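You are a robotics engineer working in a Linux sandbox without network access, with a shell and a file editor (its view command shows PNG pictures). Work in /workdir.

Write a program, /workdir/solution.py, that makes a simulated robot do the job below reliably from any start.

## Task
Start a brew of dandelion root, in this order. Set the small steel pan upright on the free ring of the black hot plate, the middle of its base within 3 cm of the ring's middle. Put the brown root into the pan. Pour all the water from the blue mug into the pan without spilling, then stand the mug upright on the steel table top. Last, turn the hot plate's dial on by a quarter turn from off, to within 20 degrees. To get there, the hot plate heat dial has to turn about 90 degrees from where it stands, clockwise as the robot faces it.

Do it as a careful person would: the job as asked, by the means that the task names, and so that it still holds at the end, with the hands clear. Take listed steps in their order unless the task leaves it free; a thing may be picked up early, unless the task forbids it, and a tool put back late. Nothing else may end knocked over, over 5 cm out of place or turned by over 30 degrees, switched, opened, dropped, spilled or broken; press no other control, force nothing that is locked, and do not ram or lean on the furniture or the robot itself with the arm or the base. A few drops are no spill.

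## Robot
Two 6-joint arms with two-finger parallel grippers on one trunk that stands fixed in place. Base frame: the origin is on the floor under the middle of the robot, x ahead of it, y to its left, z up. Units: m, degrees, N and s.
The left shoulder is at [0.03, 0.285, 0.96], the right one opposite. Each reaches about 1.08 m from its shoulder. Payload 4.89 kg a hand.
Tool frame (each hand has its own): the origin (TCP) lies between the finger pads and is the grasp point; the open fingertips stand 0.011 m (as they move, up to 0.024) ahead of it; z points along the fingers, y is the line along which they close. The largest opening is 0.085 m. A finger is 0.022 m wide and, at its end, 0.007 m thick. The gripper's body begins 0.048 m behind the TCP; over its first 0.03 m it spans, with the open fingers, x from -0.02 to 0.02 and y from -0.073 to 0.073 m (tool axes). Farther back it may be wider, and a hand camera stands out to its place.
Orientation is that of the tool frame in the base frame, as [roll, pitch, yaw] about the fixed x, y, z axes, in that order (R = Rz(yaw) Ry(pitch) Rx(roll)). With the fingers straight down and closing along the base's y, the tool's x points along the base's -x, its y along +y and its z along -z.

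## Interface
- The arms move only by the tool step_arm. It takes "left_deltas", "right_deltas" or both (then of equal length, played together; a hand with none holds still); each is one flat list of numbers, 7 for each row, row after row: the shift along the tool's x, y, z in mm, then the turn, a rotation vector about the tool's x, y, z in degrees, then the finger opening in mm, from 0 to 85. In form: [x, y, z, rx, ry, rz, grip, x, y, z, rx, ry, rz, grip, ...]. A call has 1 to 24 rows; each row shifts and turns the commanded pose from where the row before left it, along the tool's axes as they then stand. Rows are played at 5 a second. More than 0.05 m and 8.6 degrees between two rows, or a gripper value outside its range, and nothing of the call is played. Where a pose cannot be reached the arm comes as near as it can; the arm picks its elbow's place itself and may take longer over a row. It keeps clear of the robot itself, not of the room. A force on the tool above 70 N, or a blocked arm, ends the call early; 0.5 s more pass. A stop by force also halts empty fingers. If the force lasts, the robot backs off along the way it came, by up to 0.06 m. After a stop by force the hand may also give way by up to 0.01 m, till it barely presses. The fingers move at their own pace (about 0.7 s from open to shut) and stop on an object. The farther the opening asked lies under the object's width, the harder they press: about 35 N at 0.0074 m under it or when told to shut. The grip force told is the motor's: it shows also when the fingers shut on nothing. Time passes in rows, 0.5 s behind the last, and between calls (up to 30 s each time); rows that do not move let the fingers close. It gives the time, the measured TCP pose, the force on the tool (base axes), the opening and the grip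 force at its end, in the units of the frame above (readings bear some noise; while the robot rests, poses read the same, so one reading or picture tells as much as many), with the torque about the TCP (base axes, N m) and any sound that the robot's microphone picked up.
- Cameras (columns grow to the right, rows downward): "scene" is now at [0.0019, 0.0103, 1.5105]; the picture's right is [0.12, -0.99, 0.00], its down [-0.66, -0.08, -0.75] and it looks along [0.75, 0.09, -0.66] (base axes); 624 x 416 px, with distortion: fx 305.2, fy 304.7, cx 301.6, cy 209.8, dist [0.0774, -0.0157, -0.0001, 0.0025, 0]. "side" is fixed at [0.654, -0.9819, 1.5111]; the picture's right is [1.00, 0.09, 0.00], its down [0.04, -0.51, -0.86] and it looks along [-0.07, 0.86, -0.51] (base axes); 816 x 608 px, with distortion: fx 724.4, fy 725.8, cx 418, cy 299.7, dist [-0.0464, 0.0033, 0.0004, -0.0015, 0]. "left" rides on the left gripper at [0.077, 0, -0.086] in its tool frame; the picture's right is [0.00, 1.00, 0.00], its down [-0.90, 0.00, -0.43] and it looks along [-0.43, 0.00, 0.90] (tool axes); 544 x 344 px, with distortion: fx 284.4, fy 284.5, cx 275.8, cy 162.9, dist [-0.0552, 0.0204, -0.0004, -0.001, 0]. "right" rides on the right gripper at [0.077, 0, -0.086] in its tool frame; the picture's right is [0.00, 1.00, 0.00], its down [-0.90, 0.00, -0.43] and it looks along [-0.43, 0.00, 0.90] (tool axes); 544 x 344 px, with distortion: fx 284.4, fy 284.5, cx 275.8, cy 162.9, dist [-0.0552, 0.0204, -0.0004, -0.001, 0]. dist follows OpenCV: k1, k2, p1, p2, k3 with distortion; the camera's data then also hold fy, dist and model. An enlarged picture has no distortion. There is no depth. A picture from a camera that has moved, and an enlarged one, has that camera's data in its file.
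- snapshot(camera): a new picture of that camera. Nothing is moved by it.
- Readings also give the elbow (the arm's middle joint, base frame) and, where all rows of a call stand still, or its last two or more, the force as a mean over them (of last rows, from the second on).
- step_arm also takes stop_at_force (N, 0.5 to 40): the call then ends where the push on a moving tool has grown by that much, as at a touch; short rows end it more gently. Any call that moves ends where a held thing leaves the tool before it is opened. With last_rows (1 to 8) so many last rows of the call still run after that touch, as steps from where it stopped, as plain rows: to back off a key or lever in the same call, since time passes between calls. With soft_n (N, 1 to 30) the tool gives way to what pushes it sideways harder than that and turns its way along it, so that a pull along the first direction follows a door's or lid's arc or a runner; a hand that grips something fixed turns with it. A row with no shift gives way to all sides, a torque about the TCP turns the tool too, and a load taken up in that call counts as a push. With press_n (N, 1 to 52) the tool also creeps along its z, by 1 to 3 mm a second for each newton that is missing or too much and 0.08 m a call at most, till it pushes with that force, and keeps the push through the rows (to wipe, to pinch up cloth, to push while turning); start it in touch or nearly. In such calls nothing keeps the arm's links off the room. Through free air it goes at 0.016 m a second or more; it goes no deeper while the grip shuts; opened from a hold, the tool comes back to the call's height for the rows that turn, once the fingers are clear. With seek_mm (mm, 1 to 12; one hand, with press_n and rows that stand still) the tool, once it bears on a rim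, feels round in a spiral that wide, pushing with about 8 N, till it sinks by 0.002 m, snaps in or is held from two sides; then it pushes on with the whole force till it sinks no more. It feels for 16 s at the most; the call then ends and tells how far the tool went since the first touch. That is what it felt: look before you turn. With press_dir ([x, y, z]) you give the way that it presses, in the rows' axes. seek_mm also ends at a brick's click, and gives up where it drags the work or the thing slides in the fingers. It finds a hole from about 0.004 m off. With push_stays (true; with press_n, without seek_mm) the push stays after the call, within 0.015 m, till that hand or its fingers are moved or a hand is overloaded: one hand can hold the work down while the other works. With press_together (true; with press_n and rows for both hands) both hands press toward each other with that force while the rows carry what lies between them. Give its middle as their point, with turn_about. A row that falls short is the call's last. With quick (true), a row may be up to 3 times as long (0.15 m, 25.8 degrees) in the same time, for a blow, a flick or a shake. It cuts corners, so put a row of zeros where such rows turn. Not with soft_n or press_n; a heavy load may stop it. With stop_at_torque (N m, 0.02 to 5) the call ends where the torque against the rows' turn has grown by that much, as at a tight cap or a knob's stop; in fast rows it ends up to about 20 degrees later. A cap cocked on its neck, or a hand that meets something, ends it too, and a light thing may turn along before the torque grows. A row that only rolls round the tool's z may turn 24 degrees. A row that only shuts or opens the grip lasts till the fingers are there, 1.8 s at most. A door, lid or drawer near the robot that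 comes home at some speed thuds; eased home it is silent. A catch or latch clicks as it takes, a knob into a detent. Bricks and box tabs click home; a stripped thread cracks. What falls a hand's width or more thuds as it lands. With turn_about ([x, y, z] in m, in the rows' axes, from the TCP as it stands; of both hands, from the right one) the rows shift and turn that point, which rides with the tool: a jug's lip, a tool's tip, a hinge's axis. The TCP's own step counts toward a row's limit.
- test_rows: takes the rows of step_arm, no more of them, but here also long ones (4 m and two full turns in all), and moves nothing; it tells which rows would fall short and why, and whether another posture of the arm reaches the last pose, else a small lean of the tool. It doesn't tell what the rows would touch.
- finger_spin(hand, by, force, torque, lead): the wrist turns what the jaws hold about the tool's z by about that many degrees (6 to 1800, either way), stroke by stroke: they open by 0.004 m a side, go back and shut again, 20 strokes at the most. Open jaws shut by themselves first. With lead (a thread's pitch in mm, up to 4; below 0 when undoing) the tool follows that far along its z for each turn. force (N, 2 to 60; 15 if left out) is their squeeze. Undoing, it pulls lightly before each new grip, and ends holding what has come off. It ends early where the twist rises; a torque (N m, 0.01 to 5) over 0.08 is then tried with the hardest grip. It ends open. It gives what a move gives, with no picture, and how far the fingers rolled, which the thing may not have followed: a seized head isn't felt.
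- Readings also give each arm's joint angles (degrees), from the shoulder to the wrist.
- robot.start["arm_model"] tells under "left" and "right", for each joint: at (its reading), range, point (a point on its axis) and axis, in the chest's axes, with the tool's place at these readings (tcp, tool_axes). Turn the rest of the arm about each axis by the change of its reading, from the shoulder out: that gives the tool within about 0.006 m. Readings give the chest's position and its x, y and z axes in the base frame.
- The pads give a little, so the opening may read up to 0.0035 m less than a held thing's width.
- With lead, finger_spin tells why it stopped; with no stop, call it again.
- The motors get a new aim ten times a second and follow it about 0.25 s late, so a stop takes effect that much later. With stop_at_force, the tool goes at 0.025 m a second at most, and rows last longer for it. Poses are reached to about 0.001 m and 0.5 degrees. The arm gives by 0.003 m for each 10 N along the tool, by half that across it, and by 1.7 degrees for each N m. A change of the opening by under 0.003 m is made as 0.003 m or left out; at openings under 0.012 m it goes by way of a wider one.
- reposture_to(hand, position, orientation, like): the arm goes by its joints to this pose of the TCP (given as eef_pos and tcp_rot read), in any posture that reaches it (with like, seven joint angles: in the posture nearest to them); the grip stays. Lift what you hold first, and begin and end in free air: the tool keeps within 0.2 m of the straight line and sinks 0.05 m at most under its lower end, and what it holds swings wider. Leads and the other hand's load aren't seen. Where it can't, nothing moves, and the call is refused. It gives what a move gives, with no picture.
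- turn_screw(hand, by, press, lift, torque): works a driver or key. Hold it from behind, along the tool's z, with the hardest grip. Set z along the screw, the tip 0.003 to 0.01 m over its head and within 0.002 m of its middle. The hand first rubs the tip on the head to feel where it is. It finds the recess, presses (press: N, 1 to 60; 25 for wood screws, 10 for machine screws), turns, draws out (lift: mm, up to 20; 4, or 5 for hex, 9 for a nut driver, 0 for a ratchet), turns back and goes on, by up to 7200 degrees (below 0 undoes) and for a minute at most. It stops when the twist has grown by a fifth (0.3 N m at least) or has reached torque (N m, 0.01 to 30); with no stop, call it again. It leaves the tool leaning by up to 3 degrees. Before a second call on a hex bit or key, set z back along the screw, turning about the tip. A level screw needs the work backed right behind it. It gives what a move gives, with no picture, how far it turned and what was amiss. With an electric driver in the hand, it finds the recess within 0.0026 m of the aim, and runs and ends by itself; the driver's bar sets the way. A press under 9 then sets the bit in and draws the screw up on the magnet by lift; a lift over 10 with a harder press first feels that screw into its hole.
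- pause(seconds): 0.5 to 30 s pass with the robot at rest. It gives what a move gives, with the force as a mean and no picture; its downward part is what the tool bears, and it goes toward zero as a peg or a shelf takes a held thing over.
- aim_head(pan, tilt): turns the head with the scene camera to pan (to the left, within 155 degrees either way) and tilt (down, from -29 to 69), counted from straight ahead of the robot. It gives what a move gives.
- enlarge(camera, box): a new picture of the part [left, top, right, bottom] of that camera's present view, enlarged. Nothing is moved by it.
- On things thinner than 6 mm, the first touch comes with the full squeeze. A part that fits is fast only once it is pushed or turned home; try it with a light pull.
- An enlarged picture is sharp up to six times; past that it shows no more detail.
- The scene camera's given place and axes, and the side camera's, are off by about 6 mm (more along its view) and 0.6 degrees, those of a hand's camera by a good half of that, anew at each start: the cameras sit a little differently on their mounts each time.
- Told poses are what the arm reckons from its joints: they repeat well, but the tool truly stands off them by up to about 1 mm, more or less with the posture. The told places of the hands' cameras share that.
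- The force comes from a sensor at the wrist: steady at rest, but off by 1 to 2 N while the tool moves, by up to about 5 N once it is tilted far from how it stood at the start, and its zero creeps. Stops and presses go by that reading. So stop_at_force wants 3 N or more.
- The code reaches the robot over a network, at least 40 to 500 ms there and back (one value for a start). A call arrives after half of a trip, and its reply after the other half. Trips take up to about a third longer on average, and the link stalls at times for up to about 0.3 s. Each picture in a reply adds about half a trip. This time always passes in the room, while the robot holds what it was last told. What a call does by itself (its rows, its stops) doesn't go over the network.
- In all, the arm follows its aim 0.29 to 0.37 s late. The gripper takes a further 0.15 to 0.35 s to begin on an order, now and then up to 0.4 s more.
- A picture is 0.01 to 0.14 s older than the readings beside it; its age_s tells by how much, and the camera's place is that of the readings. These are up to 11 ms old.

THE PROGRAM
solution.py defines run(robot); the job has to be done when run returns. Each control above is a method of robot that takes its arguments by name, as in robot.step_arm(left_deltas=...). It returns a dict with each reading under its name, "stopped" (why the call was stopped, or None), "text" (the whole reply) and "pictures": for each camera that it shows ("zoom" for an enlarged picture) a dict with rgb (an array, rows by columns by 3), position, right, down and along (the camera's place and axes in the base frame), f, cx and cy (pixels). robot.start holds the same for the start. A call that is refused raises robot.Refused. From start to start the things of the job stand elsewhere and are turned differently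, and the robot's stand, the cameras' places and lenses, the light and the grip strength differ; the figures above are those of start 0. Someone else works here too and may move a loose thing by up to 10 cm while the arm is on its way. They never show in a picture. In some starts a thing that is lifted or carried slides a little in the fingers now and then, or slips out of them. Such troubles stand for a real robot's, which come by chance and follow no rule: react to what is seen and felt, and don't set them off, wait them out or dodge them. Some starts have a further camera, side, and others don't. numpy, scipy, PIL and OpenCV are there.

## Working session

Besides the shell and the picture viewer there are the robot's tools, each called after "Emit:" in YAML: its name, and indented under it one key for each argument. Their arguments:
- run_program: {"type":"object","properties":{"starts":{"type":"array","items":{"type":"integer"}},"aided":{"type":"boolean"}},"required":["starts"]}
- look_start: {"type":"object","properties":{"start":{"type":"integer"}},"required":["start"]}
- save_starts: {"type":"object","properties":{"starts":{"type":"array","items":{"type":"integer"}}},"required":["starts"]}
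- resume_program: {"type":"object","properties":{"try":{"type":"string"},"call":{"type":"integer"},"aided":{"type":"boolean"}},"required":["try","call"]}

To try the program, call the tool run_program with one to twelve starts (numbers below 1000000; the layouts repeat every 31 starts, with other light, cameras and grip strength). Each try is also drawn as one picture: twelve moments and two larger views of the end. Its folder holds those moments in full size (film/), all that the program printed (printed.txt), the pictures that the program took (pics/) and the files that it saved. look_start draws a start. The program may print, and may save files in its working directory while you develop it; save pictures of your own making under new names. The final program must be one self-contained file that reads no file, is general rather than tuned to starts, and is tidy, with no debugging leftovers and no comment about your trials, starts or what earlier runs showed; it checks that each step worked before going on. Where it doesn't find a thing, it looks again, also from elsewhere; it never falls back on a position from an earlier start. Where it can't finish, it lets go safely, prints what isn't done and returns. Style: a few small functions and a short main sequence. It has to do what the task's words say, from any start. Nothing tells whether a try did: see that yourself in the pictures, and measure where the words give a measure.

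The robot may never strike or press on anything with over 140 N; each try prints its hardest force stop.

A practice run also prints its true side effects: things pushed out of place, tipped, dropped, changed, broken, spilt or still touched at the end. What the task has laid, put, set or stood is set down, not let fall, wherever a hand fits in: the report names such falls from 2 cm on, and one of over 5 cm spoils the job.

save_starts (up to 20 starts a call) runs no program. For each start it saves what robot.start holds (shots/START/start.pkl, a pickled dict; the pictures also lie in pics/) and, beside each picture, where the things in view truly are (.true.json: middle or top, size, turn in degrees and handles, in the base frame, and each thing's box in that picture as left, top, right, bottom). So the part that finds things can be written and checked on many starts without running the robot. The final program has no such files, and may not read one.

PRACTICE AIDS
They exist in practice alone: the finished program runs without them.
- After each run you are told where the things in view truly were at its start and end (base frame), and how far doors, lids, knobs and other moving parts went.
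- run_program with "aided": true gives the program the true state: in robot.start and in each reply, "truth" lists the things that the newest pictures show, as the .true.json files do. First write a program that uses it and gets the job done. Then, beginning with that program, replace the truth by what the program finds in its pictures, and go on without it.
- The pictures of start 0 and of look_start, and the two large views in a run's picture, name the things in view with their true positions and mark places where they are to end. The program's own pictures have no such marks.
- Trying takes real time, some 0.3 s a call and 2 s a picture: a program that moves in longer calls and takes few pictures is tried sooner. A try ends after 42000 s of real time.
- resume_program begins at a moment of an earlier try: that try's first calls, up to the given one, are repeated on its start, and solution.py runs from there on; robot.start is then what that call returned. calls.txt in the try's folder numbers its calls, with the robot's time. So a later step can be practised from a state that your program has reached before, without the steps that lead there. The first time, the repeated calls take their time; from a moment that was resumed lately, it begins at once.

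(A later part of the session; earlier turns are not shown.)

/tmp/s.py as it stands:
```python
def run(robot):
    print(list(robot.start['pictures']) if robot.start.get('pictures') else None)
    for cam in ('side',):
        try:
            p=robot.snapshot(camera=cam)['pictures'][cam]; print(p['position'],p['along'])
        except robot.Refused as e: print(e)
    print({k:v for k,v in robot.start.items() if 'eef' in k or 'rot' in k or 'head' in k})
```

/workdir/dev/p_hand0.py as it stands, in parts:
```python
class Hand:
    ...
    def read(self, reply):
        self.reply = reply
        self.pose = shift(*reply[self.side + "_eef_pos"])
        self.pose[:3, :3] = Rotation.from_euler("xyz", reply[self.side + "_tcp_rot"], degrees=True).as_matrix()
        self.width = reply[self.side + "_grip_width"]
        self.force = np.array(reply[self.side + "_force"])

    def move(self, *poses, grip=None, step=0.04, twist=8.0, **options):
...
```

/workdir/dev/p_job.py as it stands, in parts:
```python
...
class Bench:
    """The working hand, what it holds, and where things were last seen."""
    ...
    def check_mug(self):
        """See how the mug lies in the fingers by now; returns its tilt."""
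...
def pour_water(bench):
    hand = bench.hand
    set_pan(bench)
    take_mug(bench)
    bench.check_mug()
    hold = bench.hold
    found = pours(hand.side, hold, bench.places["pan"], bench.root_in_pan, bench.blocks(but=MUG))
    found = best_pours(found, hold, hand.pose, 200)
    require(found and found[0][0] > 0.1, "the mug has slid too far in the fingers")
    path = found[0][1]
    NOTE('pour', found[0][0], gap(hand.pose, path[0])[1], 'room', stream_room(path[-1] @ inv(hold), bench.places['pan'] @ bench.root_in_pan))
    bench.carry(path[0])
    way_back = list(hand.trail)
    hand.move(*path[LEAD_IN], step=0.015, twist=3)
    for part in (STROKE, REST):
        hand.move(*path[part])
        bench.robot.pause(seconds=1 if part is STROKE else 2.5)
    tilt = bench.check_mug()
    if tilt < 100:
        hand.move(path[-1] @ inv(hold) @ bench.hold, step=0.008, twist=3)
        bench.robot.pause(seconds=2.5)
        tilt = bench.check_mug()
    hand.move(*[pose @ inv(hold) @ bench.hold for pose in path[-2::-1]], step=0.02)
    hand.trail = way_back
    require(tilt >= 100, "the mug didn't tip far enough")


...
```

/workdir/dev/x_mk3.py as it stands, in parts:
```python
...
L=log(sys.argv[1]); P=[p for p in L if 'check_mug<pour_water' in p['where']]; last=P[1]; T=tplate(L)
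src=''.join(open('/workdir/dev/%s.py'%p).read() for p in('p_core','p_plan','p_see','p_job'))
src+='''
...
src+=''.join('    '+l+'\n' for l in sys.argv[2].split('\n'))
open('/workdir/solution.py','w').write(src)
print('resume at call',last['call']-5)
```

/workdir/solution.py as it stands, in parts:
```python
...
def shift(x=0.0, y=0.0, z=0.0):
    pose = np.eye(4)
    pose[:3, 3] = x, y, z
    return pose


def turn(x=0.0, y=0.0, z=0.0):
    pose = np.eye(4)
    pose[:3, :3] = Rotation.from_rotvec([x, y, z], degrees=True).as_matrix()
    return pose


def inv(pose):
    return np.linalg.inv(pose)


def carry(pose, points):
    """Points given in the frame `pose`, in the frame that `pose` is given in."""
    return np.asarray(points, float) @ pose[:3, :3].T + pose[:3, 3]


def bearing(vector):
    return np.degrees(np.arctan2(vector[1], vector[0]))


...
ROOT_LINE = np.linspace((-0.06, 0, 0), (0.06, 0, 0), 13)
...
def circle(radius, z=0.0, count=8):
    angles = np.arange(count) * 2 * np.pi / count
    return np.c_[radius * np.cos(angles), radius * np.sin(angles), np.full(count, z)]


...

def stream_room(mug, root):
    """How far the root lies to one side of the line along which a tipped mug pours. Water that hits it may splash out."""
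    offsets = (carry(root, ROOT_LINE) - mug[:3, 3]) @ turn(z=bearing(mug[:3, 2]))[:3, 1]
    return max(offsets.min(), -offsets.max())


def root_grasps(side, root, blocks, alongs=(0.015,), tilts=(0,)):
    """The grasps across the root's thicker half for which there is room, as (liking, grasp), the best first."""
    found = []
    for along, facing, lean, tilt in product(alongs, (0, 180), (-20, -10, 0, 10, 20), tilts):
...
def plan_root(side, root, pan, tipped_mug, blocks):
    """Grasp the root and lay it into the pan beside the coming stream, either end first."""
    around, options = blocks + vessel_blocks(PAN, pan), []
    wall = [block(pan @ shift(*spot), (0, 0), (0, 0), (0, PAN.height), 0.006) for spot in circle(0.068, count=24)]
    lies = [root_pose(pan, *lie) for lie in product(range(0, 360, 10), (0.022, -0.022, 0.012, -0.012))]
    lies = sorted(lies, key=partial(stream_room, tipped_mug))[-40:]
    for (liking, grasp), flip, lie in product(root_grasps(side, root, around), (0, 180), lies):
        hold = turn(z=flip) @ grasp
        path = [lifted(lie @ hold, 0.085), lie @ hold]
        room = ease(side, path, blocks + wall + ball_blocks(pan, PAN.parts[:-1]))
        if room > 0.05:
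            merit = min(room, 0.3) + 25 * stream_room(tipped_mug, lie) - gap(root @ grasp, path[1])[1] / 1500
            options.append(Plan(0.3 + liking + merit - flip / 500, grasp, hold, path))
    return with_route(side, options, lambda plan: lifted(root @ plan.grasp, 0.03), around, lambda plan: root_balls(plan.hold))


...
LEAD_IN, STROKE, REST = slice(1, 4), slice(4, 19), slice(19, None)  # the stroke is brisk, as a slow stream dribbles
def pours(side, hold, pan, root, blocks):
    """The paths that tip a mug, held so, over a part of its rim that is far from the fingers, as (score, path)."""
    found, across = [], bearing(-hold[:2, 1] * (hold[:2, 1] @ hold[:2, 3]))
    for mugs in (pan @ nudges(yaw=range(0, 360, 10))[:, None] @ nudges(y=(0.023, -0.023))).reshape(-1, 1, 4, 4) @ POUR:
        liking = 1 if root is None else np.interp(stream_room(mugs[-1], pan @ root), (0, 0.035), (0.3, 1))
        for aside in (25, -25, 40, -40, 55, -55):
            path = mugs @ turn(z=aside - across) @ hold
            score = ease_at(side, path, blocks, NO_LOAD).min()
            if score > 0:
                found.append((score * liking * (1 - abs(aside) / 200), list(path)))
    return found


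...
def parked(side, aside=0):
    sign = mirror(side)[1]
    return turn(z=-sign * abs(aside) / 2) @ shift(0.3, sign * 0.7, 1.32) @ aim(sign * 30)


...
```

```bash
cd /workdir && cat > dev/x_prov.py <<'E'
import sys
src=''.join(open('/workdir/dev/%s.py'%p).read() for p in('p_core','p_plan','p_see','p_job'))
src=src.replace("product(root_grasps(side, root, around), (0, 180), lies)","product(root_grasps(side, root, around), (%s,), lies)"%sys.argv[1])
src=src.replace("""    for part in (STROKE, REST):
        hand.move(*path[part])
        bench.robot.pause(seconds=1 if part is STROKE else 2.5)
""","""    hand.move(*path[4:]); bench.robot.pause(seconds=3); bench.check_mug(); return
""").replace("""(0.022, -0.022, 0.012, -0.012))]""","(0.015, -0.015))]").replace("[-40:]","[-8:]").replace("(0, 0.035), (0.3, 1))","(0.01, 0.045), (0.2, 1))")
src+='''
def stream_room(mug, root):
    rim=carry(mug,circle(0.043,0.08,72)); F=shift(*rim[rim[:,2].argmin()])@turn(z=bearing(mug[:3,2]))
    low,high=sorted(carry(inv(F)@root,ROOT_LINE[[0,-1]]),key=lambda e:e[2])
    return 0.045-np.hypot(low[0]+0.023,low[1])-0.0005*abs(abs(bearing(low-high))-130)
STEPS=STEPS[:3]
_go=Bench.go
Bench.go=lambda self,goal,*a,**k: None if np.allclose(goal,parked(self.hand.side)) else _go(self,goal,*a,**k)
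'''
open('/workdir/solution.py','w').write(src+open('/workdir/dev/p_debug.py').read())
E
python dev/x_prov.py 0 && python -m py_compile solution.py
```

```text
(no output)
```

Emit:
run_program:
  starts: [110,103,134,115,118,124]
  aided: true

```text
start 110: the program ran to its end; ended at 161 s after 73 calls; force stops 0; side effects: mug tipped; mug is still touched; picture: runs/129_start110/film.png
truly, at the start (base frame, m): milk pan middle [0.907, 0.086, 0.949], turned 180.0 degrees; hot plate top [0.865, -0.2, 0.965], turned -90.0 degrees; dandelion root middle [0.599, -0.06, 0.908], turned -85.0 degrees; enamel mug middle [0.648, 0.373, 0.94], turned 8.0 degrees; cooking table top top [0.874, 0.15, 0.9], turned -90.0 degrees; hot plate heat dial middle [0.669, -0.28, 0.937], turned to 210.0 degrees (shut 210.0, open 0.0)
truly, at the end (base frame, m): milk pan middle [0.863, -0.128, 1.014], turned 91.0 degrees; hot plate top [0.865, -0.2, 0.965], turned -90.0 degrees; dandelion root middle [0.873, -0.195, 1.011], turned -100.0 degrees; pan top [0.861, -0.203, 0.97], turned 91.0 degrees; enamel mug middle [0.886, -0.235, 1.098], turned 42.0 degrees; cooking table top top [0.874, 0.15, 0.9], turned -90.0 degrees; hot plate heat dial middle [0.669, -0.28, 0.937], turned to 210.0 degrees (shut 210.0, open 0.0); hot plate middle [0.845, -0.2, 0.932], turned -90.0 degrees; hot plate cord middle [1.131, -0.136, 0.952]; hot plate plug middle [1.188, -0.12, 1.12], turned -90.0 degrees
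truly, parts that move: hot plate heat dial turns from 210 (shut) to 0 (open) degrees: 210 at the start, 210 to 210 on the way, 210 at the end; mini oven temperature dial turns from 0 (shut) to 270 (open) degrees: -0 at the start, -0 to -0 on the way, -0 at the end; mini oven timer dial turns from 0 (shut) to 270 (open) degrees: -0 at the start, -0 to -0 on the way, -0 at the end; mini oven door turns from 0 (shut) to 88 (open) degrees: -0 at the start, -0 to -0 on the way, -0 at the end; kettle lid turns from 0 (shut) to 82 (open) degrees: -0 at the start, -0 to -0 on the way, -0 at the end

start 103: the program ran to its end; ended at 144 s after 70 calls; force stops 0; side effects: mug tipped; mug is still touched; picture: runs/129_start103/film.png
truly, at the start (base frame, m): milk pan middle [0.887, 0.096, 0.949], turned 180.0 degrees; hot plate top [0.865, -0.25, 0.965], turned -90.0 degrees; dandelion root middle [0.654, -0.039, 0.908], turned -135.0 degrees; enamel mug middle [0.657, 0.141, 0.94], turned -71.0 degrees; cooking table top top [0.874, 0.1, 0.9], turned -90.0 degrees; hot plate heat dial middle [0.669, -0.33, 0.937], turned to 210.0 degrees (shut 210.0, open 0.0); mini oven temperature dial middle [0.733, 0.219, 1.092], turned to -0.0 degrees (shut 0.0, open 270.0); mini oven timer dial middle [0.733, 0.219, 0.994], turned to -0.0 degrees (shut 0.0, open 270.0)
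truly, at the end (base frame, m): milk pan middle [0.869, -0.176, 1.014], turned 88.0 degrees; hot plate top [0.865, -0.25, 0.965], turned -90.0 degrees; dandelion root middle [0.882, -0.245, 1.011], turned -105.0 degrees; pan top [0.863, -0.25, 0.97], turned 88.0 degrees; enamel mug middle [0.887, -0.279, 1.104], turned 41.0 degrees; cooking table top top [0.874, 0.1, 0.9], turned -90.0 degrees; hot plate heat dial middle [0.669, -0.33, 0.937], turned to 210.0 degrees (shut 210.0, open 0.0); hot plate middle [0.845, -0.25, 0.932], turned -90.0 degrees; hot plate plug middle [1.188, -0.17, 1.12], turned -90.0 degrees; hot plate cord middle [1.131, -0.186, 0.952]; mini oven plug middle [1.188, 0.06, 1.12], turned -90.0 degrees
truly, parts that move: hot plate heat dial turns from 210 (shut) to 0 (open) degrees: 210 at the start, 210 to 210 on the way, 210 at the end; mini oven temperature dial turns from 0 (shut) to 270 (open) degrees: -0 at the start, -0 to -0 on the way, -0 at the end; mini oven timer dial turns from 0 (shut) to 270 (open) degrees: -0 at the start, -0 to -0 on the way, -0 at the end; mini oven door turns from 0 (shut) to 88 (open) degrees: -0 at the start, -0 to -0 on the way, -0 at the end; kettle lid turns from 0 (shut) to 82 (open) degrees: -0 at the start, -0 to -0 on the way, -0 at the end

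start 134: the program ran to its end; ended at 149 s after 70 calls; force stops 0; side effects: mug tipped; mug is still touched; picture: runs/129_start134/film.png
truly, at the start (base frame, m): milk pan middle [0.887, 0.096, 0.949], turned 180.0 degrees; hot plate top [0.865, -0.25, 0.965], turned -90.0 degrees; dandelion root middle [0.654, -0.039, 0.908], turned -135.0 degrees; enamel mug middle [0.657, 0.141, 0.94], turned -71.0 degrees; cooking table top top [0.874, 0.1, 0.9], turned -90.0 degrees; hot plate heat dial middle [0.669, -0.33, 0.937], turned to 210.0 degrees (shut 210.0, open 0.0); mini oven temperature dial middle [0.733, 0.219, 1.092], turned to -0.0 degrees (shut 0.0, open 270.0); mini oven timer dial middle [0.733, 0.219, 0.994], turned to -0.0 degrees (shut 0.0, open 270.0); hot plate middle [0.845, -0.25, 0.932], turned -90.0 degrees; mini oven door middle [0.747, 0.439, 1.043], turned to -0.0 degrees (shut 0.0, open 88.0)
truly, at the end (base frame, m): milk pan middle [0.866, -0.183, 1.014], turned 89.0 degrees; hot plate top [0.865, -0.25, 0.965], turned -90.0 degrees; dandelion root middle [0.87, -0.245, 1.013], turned -100.0 degrees; pan top [0.861, -0.258, 0.97], turned 89.0 degrees; enamel mug middle [0.872, -0.294, 1.102], turned 37.0 degrees; cooking table top top [0.874, 0.1, 0.9], turned -90.0 degrees; hot plate heat dial middle [0.669, -0.33, 0.937], turned to 210.0 degrees (shut 210.0, open 0.0); hot plate middle [0.845, -0.25, 0.932], turned -90.0 degrees; hot plate cord middle [1.131, -0.186, 0.952]; hot plate plug middle [1.188, -0.17, 1.12], turned -90.0 degrees
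truly, parts that move: hot plate heat dial turns from 210 (shut) to 0 (open) degrees: 210 at the start, 210 to 210 on the way, 210 at the end; mini oven temperature dial turns from 0 (shut) to 270 (open) degrees: -0 at the start, -0 to -0 on the way, -0 at the end; mini oven timer dial turns from 0 (shut) to 270 (open) degrees: -0 at the start, -0 to -0 on the way, -0 at the end; mini oven door turns from 0 (shut) to 88 (open) degrees: -0 at the start, -0 to -0 on the way, -0 at the end; kettle lid turns from 0 (shut) to 82 (open) degrees: -0 at the start, -0 to -0 on the way, -0 at the end

start 115: the program ran to its end; ended at 206 s after 96 calls; force stops 0; side effects: mug tipped; mug is still touched; picture: runs/129_start115/film.png
truly, at the start (base frame, m): milk pan middle [0.823, 0.135, 0.949], turned 180.0 degrees; hot plate top [0.815, -0.15, 0.965], turned -90.0 degrees; dandelion root middle [0.568, 0.148, 0.908], turned -54.0 degrees; enamel mug middle [0.579, 0.288, 0.94], turned 167.0 degrees; cooking table top top [0.824, 0.2, 0.9], turned -90.0 degrees; hot plate heat dial middle [0.619, -0.23, 0.937], turned to 210.0 degrees (shut 210.0, open 0.0); mini oven temperature dial middle [0.683, 0.318, 1.092], turned to -0.0 degrees (shut 0.0, open 270.0)
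truly, at the end (base frame, m): milk pan middle [0.773, -0.213, 1.014], turned -121.0 degrees; hot plate top [0.815, -0.15, 0.965], turned -90.0 degrees; dandelion root middle [0.83, -0.146, 1.011], turned -111.0 degrees; pan top [0.815, -0.15, 0.97], turned -121.0 degrees; enamel mug middle [0.85, -0.17, 1.106], turned -123.0 degrees; cooking table top top [0.824, 0.2, 0.9], turned -90.0 degrees; hot plate heat dial middle [0.619, -0.23, 0.937], turned to 210.0 degrees (shut 210.0, open 0.0); hot plate middle [0.795, -0.15, 0.932], turned -90.0 degrees; hot plate plug middle [1.138, -0.07, 1.12], turned -90.0 degrees; hot plate cord middle [1.081, -0.086, 0.952]; mini oven plug middle [1.138, 0.16, 1.12], turned -90.0 degrees
truly, parts that move: hot plate heat dial turns from 210 (shut) to 0 (open) degrees: 210 at the start, 210 to 210 on the way, 210 at the end; mini oven temperature dial turns from 0 (shut) to 270 (open) degrees: -0 at the start, -0 to -0 on the way, -0 at the end; mini oven timer dial turns from 0 (shut) to 270 (open) degrees: -0 at the start, -0 to -0 on the way, -0 at the end; mini oven door turns from 0 (shut) to 88 (open) degrees: -0 at the start, -0 to -0 on the way, -0 at the end; kettle lid turns from 0 (shut) to 82 (open) degrees: -0 at the start, -0 to -0 on the way, -0 at the end
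the pan seems to have been moved. I'll try again.

start 118: the program ran to its end; ended at 154 s after 73 calls; force stops 0; side effects: mug tipped; mug is still touched; picture: runs/129_start118/film.png
truly, at the start (base frame, m): milk pan middle [0.651, 0.136, 0.949], turned 180.0 degrees; hot plate top [0.815, -0.15, 0.965], turned -90.0 degrees; dandelion root middle [0.564, -0.183, 0.908], turned -60.0 degrees; pan top [0.726, 0.133, 0.905], turned 180.0 degrees; enamel mug middle [0.607, 0.309, 0.94], turned -45.0 degrees; hot plate heat dial middle [0.619, -0.23, 0.937], turned to 210.0 degrees (shut 210.0, open 0.0); mini oven temperature dial middle [0.683, 0.318, 1.092], turned to -0.0 degrees (shut 0.0, open 270.0)
truly, at the end (base frame, m): milk pan middle [0.809, -0.08, 1.014], turned 97.0 degrees; hot plate top [0.815, -0.15, 0.965], turned -90.0 degrees; dandelion root middle [0.832, -0.166, 1.009], turned 138.0 degrees; pan top [0.815, -0.155, 0.97], turned 97.0 degrees; enamel mug middle [0.779, -0.112, 1.106], turned 171.0 degrees; cooking table top top [0.824, 0.2, 0.9], turned -90.0 degrees; hot plate heat dial middle [0.619, -0.23, 0.937], turned to 210.0 degrees (shut 210.0, open 0.0); hot plate middle [0.795, -0.15, 0.932], turned -90.0 degrees; hot plate plug middle [1.138, -0.07, 1.12], turned -90.0 degrees; hot plate cord middle [1.081, -0.086, 0.952]
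truly, parts that move: hot plate heat dial turns from 210 (shut) to 0 (open) degrees: 210 at the start, 210 to 210 on the way, 210 at the end; mini oven temperature dial turns from 0 (shut) to 270 (open) degrees: -0 at the start, -0 to -0 on the way, -0 at the end; mini oven timer dial turns from 0 (shut) to 270 (open) degrees: -0 at the start, -0 to -0 on the way, -0 at the end; mini oven door turns from 0 (shut) to 88 (open) degrees: -0 at the start, -0 to -0 on the way, -0 at the end; kettle lid turns from 0 (shut) to 82 (open) degrees: -0 at the start, -0 to -0 on the way, -0 at the end

start 124: the program ran to its end; ended at 142 s after 71 calls; force stops 0; side effects: mug tipped; mug is still touched; picture: runs/129_start124/film.png
truly, at the start (base frame, m): milk pan middle [0.78, 0.126, 0.949], turned 180.0 degrees; hot plate top [0.865, -0.2, 0.965], turned -90.0 degrees; dandelion root middle [0.601, -0.114, 0.908], turned -99.0 degrees; enamel mug middle [0.654, 0.342, 0.94], turned 111.0 degrees; hot plate heat dial middle [0.669, -0.28, 0.937], turned to 210.0 degrees (shut 210.0, open 0.0); mini oven temperature dial middle [0.733, 0.268, 1.092], turned to -0.0 degrees (shut 0.0, open 270.0)
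truly, at the end (base frame, m): milk pan middle [0.858, -0.13, 1.014], turned 91.0 degrees; hot plate top [0.865, -0.2, 0.965], turned -90.0 degrees; dandelion root middle [0.868, -0.201, 1.011], turned -110.0 degrees; pan top [0.856, -0.205, 0.97], turned 91.0 degrees; enamel mug middle [0.832, -0.252, 1.102], turned -149.0 degrees; cooking table top top [0.874, 0.15, 0.9], turned -90.0 degrees; hot plate heat dial middle [0.669, -0.28, 0.937], turned to 210.0 degrees (shut 210.0, open 0.0); hot plate middle [0.845, -0.2, 0.932], turned -90.0 degrees; hot plate cord middle [1.131, -0.136, 0.952]; hot plate plug middle [1.188, -0.12, 1.12], turned -90.0 degrees
truly, parts that move: hot plate heat dial turns from 210 (shut) to 0 (open) degrees: 210 at the start, 210 to 210 on the way, 210 at the end; mini oven temperature dial turns from 0 (shut) to 270 (open) degrees: -0 at the start, -0 to -0 on the way, -0 at the end; mini oven timer dial turns from 0 (shut) to 270 (open) degrees: -0 at the start, -0 to -0 on the way, -0 at the end; mini oven door turns from 0 (shut) to 88 (open) degrees: -0 at the start, -0 to -0 on the way, -0 at the end; kettle lid turns from 0 (shut) to 82 (open) degrees: -0 at the start, -0 to -0 on the way, -0 at the end
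```

```bash
cd /workdir && ls && wc -l dev/p_*.py && cat dev/build.sh && cat dev/p_core.py
```

```text
__pycache__
dev
pics
runs
shots
solution.py
start0
  256 dev/p_core.py
   61 dev/p_debug.py
   42 dev/p_hand0.py
  414 dev/p_job.py
  191 dev/p_plan.py
  282 dev/p_see.py
   23 dev/p_stub.py
 1269 total
cd /workdir; cat dev/p_core.py dev/p_plan.py dev/p_see.py dev/p_job.py dev/p_debug.py > solution.py; python -m py_compile solution.py; python -m pyflakes solution.py 2>/dev/null
from collections import namedtuple
from functools import partial
from itertools import product

import cv2
import numpy as np
from scipy.spatial.transform import Rotation

# ---------------------------------------------------------------- poses (4x4 matrices; m, degrees)


def shift(x=0.0, y=0.0, z=0.0):
    pose = np.eye(4)
    pose[:3, 3] = x, y, z
    return pose


def turn(x=0.0, y=0.0, z=0.0):
    pose = np.eye(4)
    pose[:3, :3] = Rotation.from_rotvec([x, y, z], degrees=True).as_matrix()
    return pose


def inv(pose):
    return np.linalg.inv(pose)


def carry(pose, points):
    """Points given in the frame `pose`, in the frame that `pose` is given in."""
    return np.asarray(points, float) @ pose[:3, :3].T + pose[:3, 3]


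def bearing(vector):
    return np.degrees(np.arctan2(vector[1], vector[0]))


def aim(azimuth=0.0, lean=0.0):
    """Fingers down, leaning ahead by `lean` toward `azimuth`, the hand camera behind them."""
    return turn(z=azimuth) @ turn(y=180 - lean)


def gap(a, b):
    """Distance and angle between two poses."""
    cosine = (np.trace(a[:3, :3].T @ b[:3, :3]) - 1) / 2
    return np.linalg.norm(a[:3, 3] - b[:3, 3]), np.degrees(np.arccos(np.clip(cosine, -1, 1)))


def blend(a, b, parts):
    """The poses at these parts of the way from a to b."""
    parts = np.asarray(parts)[:, None]
    axis = Rotation.from_matrix(a[:3, :3].T @ b[:3, :3]).as_rotvec()
    poses = np.tile(np.eye(4), (len(parts), 1, 1))
    poses[:, :3, :3] = a[:3, :3] @ Rotation.from_rotvec(parts * axis).as_matrix()
    poses[:, :3, 3] = a[:3, 3] + parts * (b[:3, 3] - a[:3, 3])
    return poses


def between(path, step=0.04, twist=8.0):
    """The path after its first pose, filled in so that no step is longer than given."""
    filled = []
    for a, b in zip(path, path[1:]):
        count = int(max(1, *np.ceil(np.divide(gap(a, b), (step, twist)))))
        filled.extend(blend(a, b, np.arange(1, count + 1) / count))
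    return filled


def placed(poses, points):
    """Like carry, for many poses at once."""
    return np.asarray(points, float) @ poses[:, :3, :3].transpose(0, 2, 1) + poses[:, None, :3, 3]


def poses_at(points, turns=(0, 0, 0)):
    poses = np.tile(np.eye(4), (len(points), 1, 1))
    poses[:, :3, 3], poses[:, :3, :3] = points, Rotation.from_rotvec(turns, degrees=True).as_matrix()
    return poses


def nudges(x=0, y=0, z=0, roll=0, pitch=0, yaw=0):
    """Every combination of these shifts and turns, as poses."""
    table = np.stack(np.meshgrid(x, y, z, roll, pitch, yaw), -1).reshape(-1, 6).astype(float)
    return poses_at(table[:, :3], table[:, 3:])


def first(entry):
    return entry[0]


# ---------------------------------------------------------------- the workplace and its things

TABLE_Z, PLATE_Z, TABLE_EDGE = 0.9, 0.965, -0.291
FURNITURE = [  # x, y, z spans from the floor under the ring's middle, x toward the wall
    ((TABLE_EDGE, 0.31), (-1.5, 0.95), (0.0, TABLE_Z)),    # table and counter
    ((-0.188, 0.15), (-0.145, 0.145), (TABLE_Z, 0.93)),    # hot plate, whose front slopes
    ((-0.18, 0.15), (-0.143, 0.143), (0.93, PLATE_Z)),
    ((-0.21, -0.18), (-0.097, -0.063), (0.92, 0.954)),     # its dial
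    ((-0.122, 0.195), (0.425, 0.875), (TABLE_Z, 1.175)),   # oven
    ((-0.143, -0.12), (0.45, 0.49), (0.975, 1.11)),        # its dials
    ((-0.172, -0.12), (0.53, 0.855), (1.125, 1.15)),       # its handle
    ((0.24, 0.33), (-0.5, 0.4), (1.05, 1.19)),             # sockets
    ((0.31, 0.6), (-2.0, 2.0), (0.0, 3.0)),                # wall
    ((-0.12, 0.17), (-0.7, -0.38), (TABLE_Z, 1.16))]       # kettle
TRUNK = [((-0.11, -0.03), (-0.04, 0.04), (0.8, 1.45)), ((-0.11, 0.06), (-0.08, 0.08), (1.42, 1.6)),  # mast, head
         ((-0.12, 0.18), (-0.56, 0.56), (0.0, 0.8)),                                                  # beam
         ((-0.04, 0.16), (0.32, 0.52), (0.8, 1.03)), ((-0.04, 0.16), (-0.52, -0.32), (0.8, 1.03))]   # shoulders
DIAL = shift(-0.186, -0.08, 0.934) @ turn(y=12.7)  # its foot on the panel, x along its axis into the plate

# A vessel's frame lies in the middle of its base, with x toward its handle. Its parts are balls round handle and spout.
Vessel = namedtuple("Vessel", "name middle wall rim height opening parts")
PAN = Vessel("pan", (0.03, 0, 0.07), 0.065, 0.070, 0.070, 32,
             np.r_[np.linspace((0.085, 0, 0.057, 0.015), (0.206, 0, 0.087, 0.015), 6), [(0, -0.07, 0.06, 0.015)]])
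MUG = Vessel("mug", (0, 0, 0.08), 0.039, 0.043, 0.080, 44,
             np.array([(0.05, 0, 0.06, 0.011), (0.065, 0, 0.052, 0.011), (0.058, 0, 0.03, 0.011)]))
ROOT = namedtuple("Root", "name middle")("root", (0, 0, 0))  # its frame lies in its middle, with x toward the thick end
ROOT_LINE = np.linspace((-0.06, 0, 0), (0.06, 0, 0), 13)


def block(frame, xs, ys, zs, rounding=0.0):
    """An obstacle: a box in `frame`, widened all round its z by `rounding`."""
    spans = np.array([xs, ys, zs], float)
    return inv(frame @ shift(*spans.mean(1))), np.ptp(spans, axis=1) / 2, rounding


def ball_blocks(frame, balls):
    return [block(frame, (x, x), (y, y), (z - r, z + r), r) for x, y, z, r in balls]


def vessel_blocks(vessel, pose):
    return [block(pose, (0, 0), (0, 0), (0, vessel.height), vessel.rim)] + ball_blocks(pose, vessel.parts)


def circle(radius, z=0.0, count=8):
    angles = np.arange(count) * 2 * np.pi / count
    return np.c_[radius * np.cos(angles), radius * np.sin(angles), np.full(count, z)]


def vessel_balls(vessel, hold):
    """Balls round a vessel, in the frame of the tool that holds it at `hold`."""
    body = np.r_[circle(vessel.rim - 0.01, 0.01), circle(vessel.rim - 0.01, vessel.height - 0.01)]
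    balls = np.r_[np.c_[body, np.full(len(body), 0.012)], vessel.parts]
    return np.c_[carry(inv(hold), balls[:, :3]), balls[:, 3]]


# ---------------------------------------------------------------- reach, room and routes

HEAD, ARM_BASE = np.array([0.0, 0.0, 1.51]), np.array([0.06, 0.42, 0.96])
UPPER_ARM, FOREARM, WRIST_ASIDE, WRIST_LINK, HAND_LENGTH = 0.425, 0.392, 0.134, 0.1, 0.242
JOINT_RANGE = np.array([[-165, -85, 14, -58, 18, -168], [165, 105, 156, 265, 162, 168]])
FINGER = [(0.017, 0.004, 0.011), (0.033, -0.022, 0.011), (0.045, -0.04, 0.011), (0.055, -0.064, 0.014)]
HAND_BALLS = np.array([(0, side * y, z, r) for y, z, r in FINGER for side in (1, -1)] + [  # x, y, z, radius
    (0, 0, -0.045, 0.021), (0, 0, -0.11, 0.04), (0, 0, -0.15, 0.042), (0, 0, -0.195, 0.046), (0, 0, -0.242, 0.06),
    (0.08, 0, -0.098, 0.024), (-0.043, 0, -0.088, 0.021), (-0.043, 0, -0.112, 0.021)])
NO_LOAD = np.zeros((0, 4))


def mirror(side):
    return np.array([1, 1 if side == "left" else -1, 1])


def posture(side, poses):
    """For tool poses: the joint angles with the elbow up (NaN out of reach), and balls round the links."""
    tool_x, tool_z, tcp = (poses[:, :3, k] * mirror(side) for k in (0, 2, 3))
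    wrist = tcp - HAND_LENGTH * tool_z - ARM_BASE
    with np.errstate(invalid="ignore"):
        pan = -np.arctan2(wrist[:, 1], wrist[:, 0]) - np.arcsin(WRIST_ASIDE / np.hypot(*wrist[:, :2].T))
        out, across = np.c_[np.cos(pan), -np.sin(pan), 0 * pan], np.c_[np.sin(pan), np.cos(pan), 0 * pan]
        link = np.cross(tool_z, across)
        link /= np.linalg.norm(link, axis=1, keepdims=True)
        knuckle = wrist - WRIST_LINK * link
        far, high = np.sum(knuckle * out, 1), knuckle[:, 2]
        bend = np.arccos((far ** 2 + high ** 2 - UPPER_ARM ** 2 - FOREARM ** 2) / (2 * UPPER_ARM * FOREARM))
    lift = np.arctan2(far, high) - np.arctan2(FOREARM * np.sin(bend), UPPER_ARM + FOREARM * np.cos(bend))
    pitch = lift + bend + np.arctan2(link[:, 2], np.sum(link * out, 1))
    swing = np.arccos(np.clip(-np.sum(tool_z * across, 1), -1, 1))
    roll = np.arctan2(np.sum(np.cross(link, tool_x) * tool_z, 1), -np.sum(link * tool_x, 1))
    elbow = UPPER_ARM * (out * np.sin(lift)[:, None] + np.outer(np.cos(lift), [0, 0, 1]))
    outer = knuckle + WRIST_ASIDE * across
    spots = [knuckle, elbow - WRIST_ASIDE * across] + [elbow + k * (outer - elbow) for k in np.linspace(0, 1, 6)]
    links = (np.stack(spots, 1) + ARM_BASE) * mirror(side)
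    return np.degrees(np.c_[pan, lift, bend, pitch, swing, roll]), links, [.06, .075, .07, .055, .05, .05, .05, .06]


def arm_blocks(side, pose):
    """An arm at rest, as an obstacle for the other."""
    _, (links,), radii = posture(side, pose[None])
    return ball_blocks(np.eye(4), np.c_[links, np.add(radii, 0.03)][[1, 2, 4, 6]]) + ball_blocks(pose, [(0, 0, -0.12, 0.13)])


def clearance(centres, radii, blocks):
    """For each set of balls, the least room between any of them and any of the blocks."""
    rooms = []
    for into_block, half, rounding in blocks:
        over = np.abs(carry(into_block, centres)) - half
        aside = np.linalg.norm(np.maximum(over[..., :2], 0), axis=-1) - rounding
        rooms.append(np.hypot(np.maximum(aside, 0), np.maximum(over[..., 2], 0)) - radii)
    return np.min(rooms, axis=(0, 2))


def ease_at(side, poses, blocks, load):
    """How well an arm can take these poses in turn: below 0 not at all, at 1 with room to spare."""
    joints, links, link_radii = posture(side, poses)
    if np.isnan(joints).any() or np.abs(np.diff(joints, axis=0, prepend=joints[:1])).max() > 45:
        return np.full(len(poses), -9.0)
    spare = np.minimum(joints - JOINT_RANGE[0], JOINT_RANGE[1] - joints).min(1)
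    balls = np.r_[HAND_BALLS, load]
    centres = np.einsum("nij,kj->nki", poses[:, :3, :3], balls[:, :3]) + poses[:, None, :3, 3]
    room = clearance(np.concatenate([centres, links], 1), np.r_[balls[:, 3], link_radii], blocks)
    return np.minimum(np.minimum(spare / 20, room / 0.03), 1.0)


def ease(side, path, blocks, load=NO_LOAD):
    return ease_at(side, np.array(path[:1] + between(path)), blocks, load).min()


def lifted(pose, by):
    return shift(z=by) @ pose


def ways(side, start, goal, loaded):
    """Paths to choose from: straight, higher, drawn in toward the arm, and untwisting the wrist half way."""
    def outward(pose):
        return bearing(pose[:3, 3] - ARM_BASE * mirror(side))

    def via(pose, height, draw):
        return shift(*carry(turn(z=outward(pose)), (-draw, 0, height - pose[2, 3]))) @ pose

    if not loaded:
        yield [start, goal]
    for rise, draw_start, draw_goal in product((0, 0.04, 0.09, 0.16, 0.26), *[(0, 0.07, 0.16, -0.07)] * 2):
        height = max(start[2, 3], goal[2, 3]) + rise
        a, b = via(start, height, draw_start), via(goal, height, draw_goal)
        yield [start, a, b, goal]
        for end in (a, b) if loaded else (a, aim(0, 20)):
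            middle = shift(*(a + b)[:3, 3] / 2)
            middle[:3, :3] = turn(z=outward(middle) + 90 - bearing(end[:3, 1]))[:3, :3] @ end[:3, :3]
            yield [start, a, middle, b, goal]


def route(side, start, goal, blocks, load=NO_LOAD):
    """The best way from start to goal, as (ease, path). Close to its ends it may be as tight as they are."""
    def length(path):
        return sum(np.dot(gap(a, b), (1, 0.002)) for a, b in zip(path, path[1:]))

    def score(path):
        poses = np.array(path[:1] + between(path, step=0.02))
        eases = ease_at(side, poses, blocks, load)
        gone = np.r_[0, np.cumsum(np.linalg.norm(np.diff(poses[:, :3, 3], axis=0), axis=1))]
        hoped = np.minimum(np.minimum(eases[0] + 8 * gone, eases[-1] + 8 * (gone[-1] - gone)), 1.0)
        least = np.minimum(hoped - 0.15, 0.0)
        return ((eases - least) / (hoped - least)).min() if eases.min() > -1 else -9.0

    best = (-10.0, None)
    for path in sorted(ways(side, start, goal, len(load)), key=length):
        best = max(best, (score(path), path), key=first)
        if best[0] > 0.85:
            break
    return best
```

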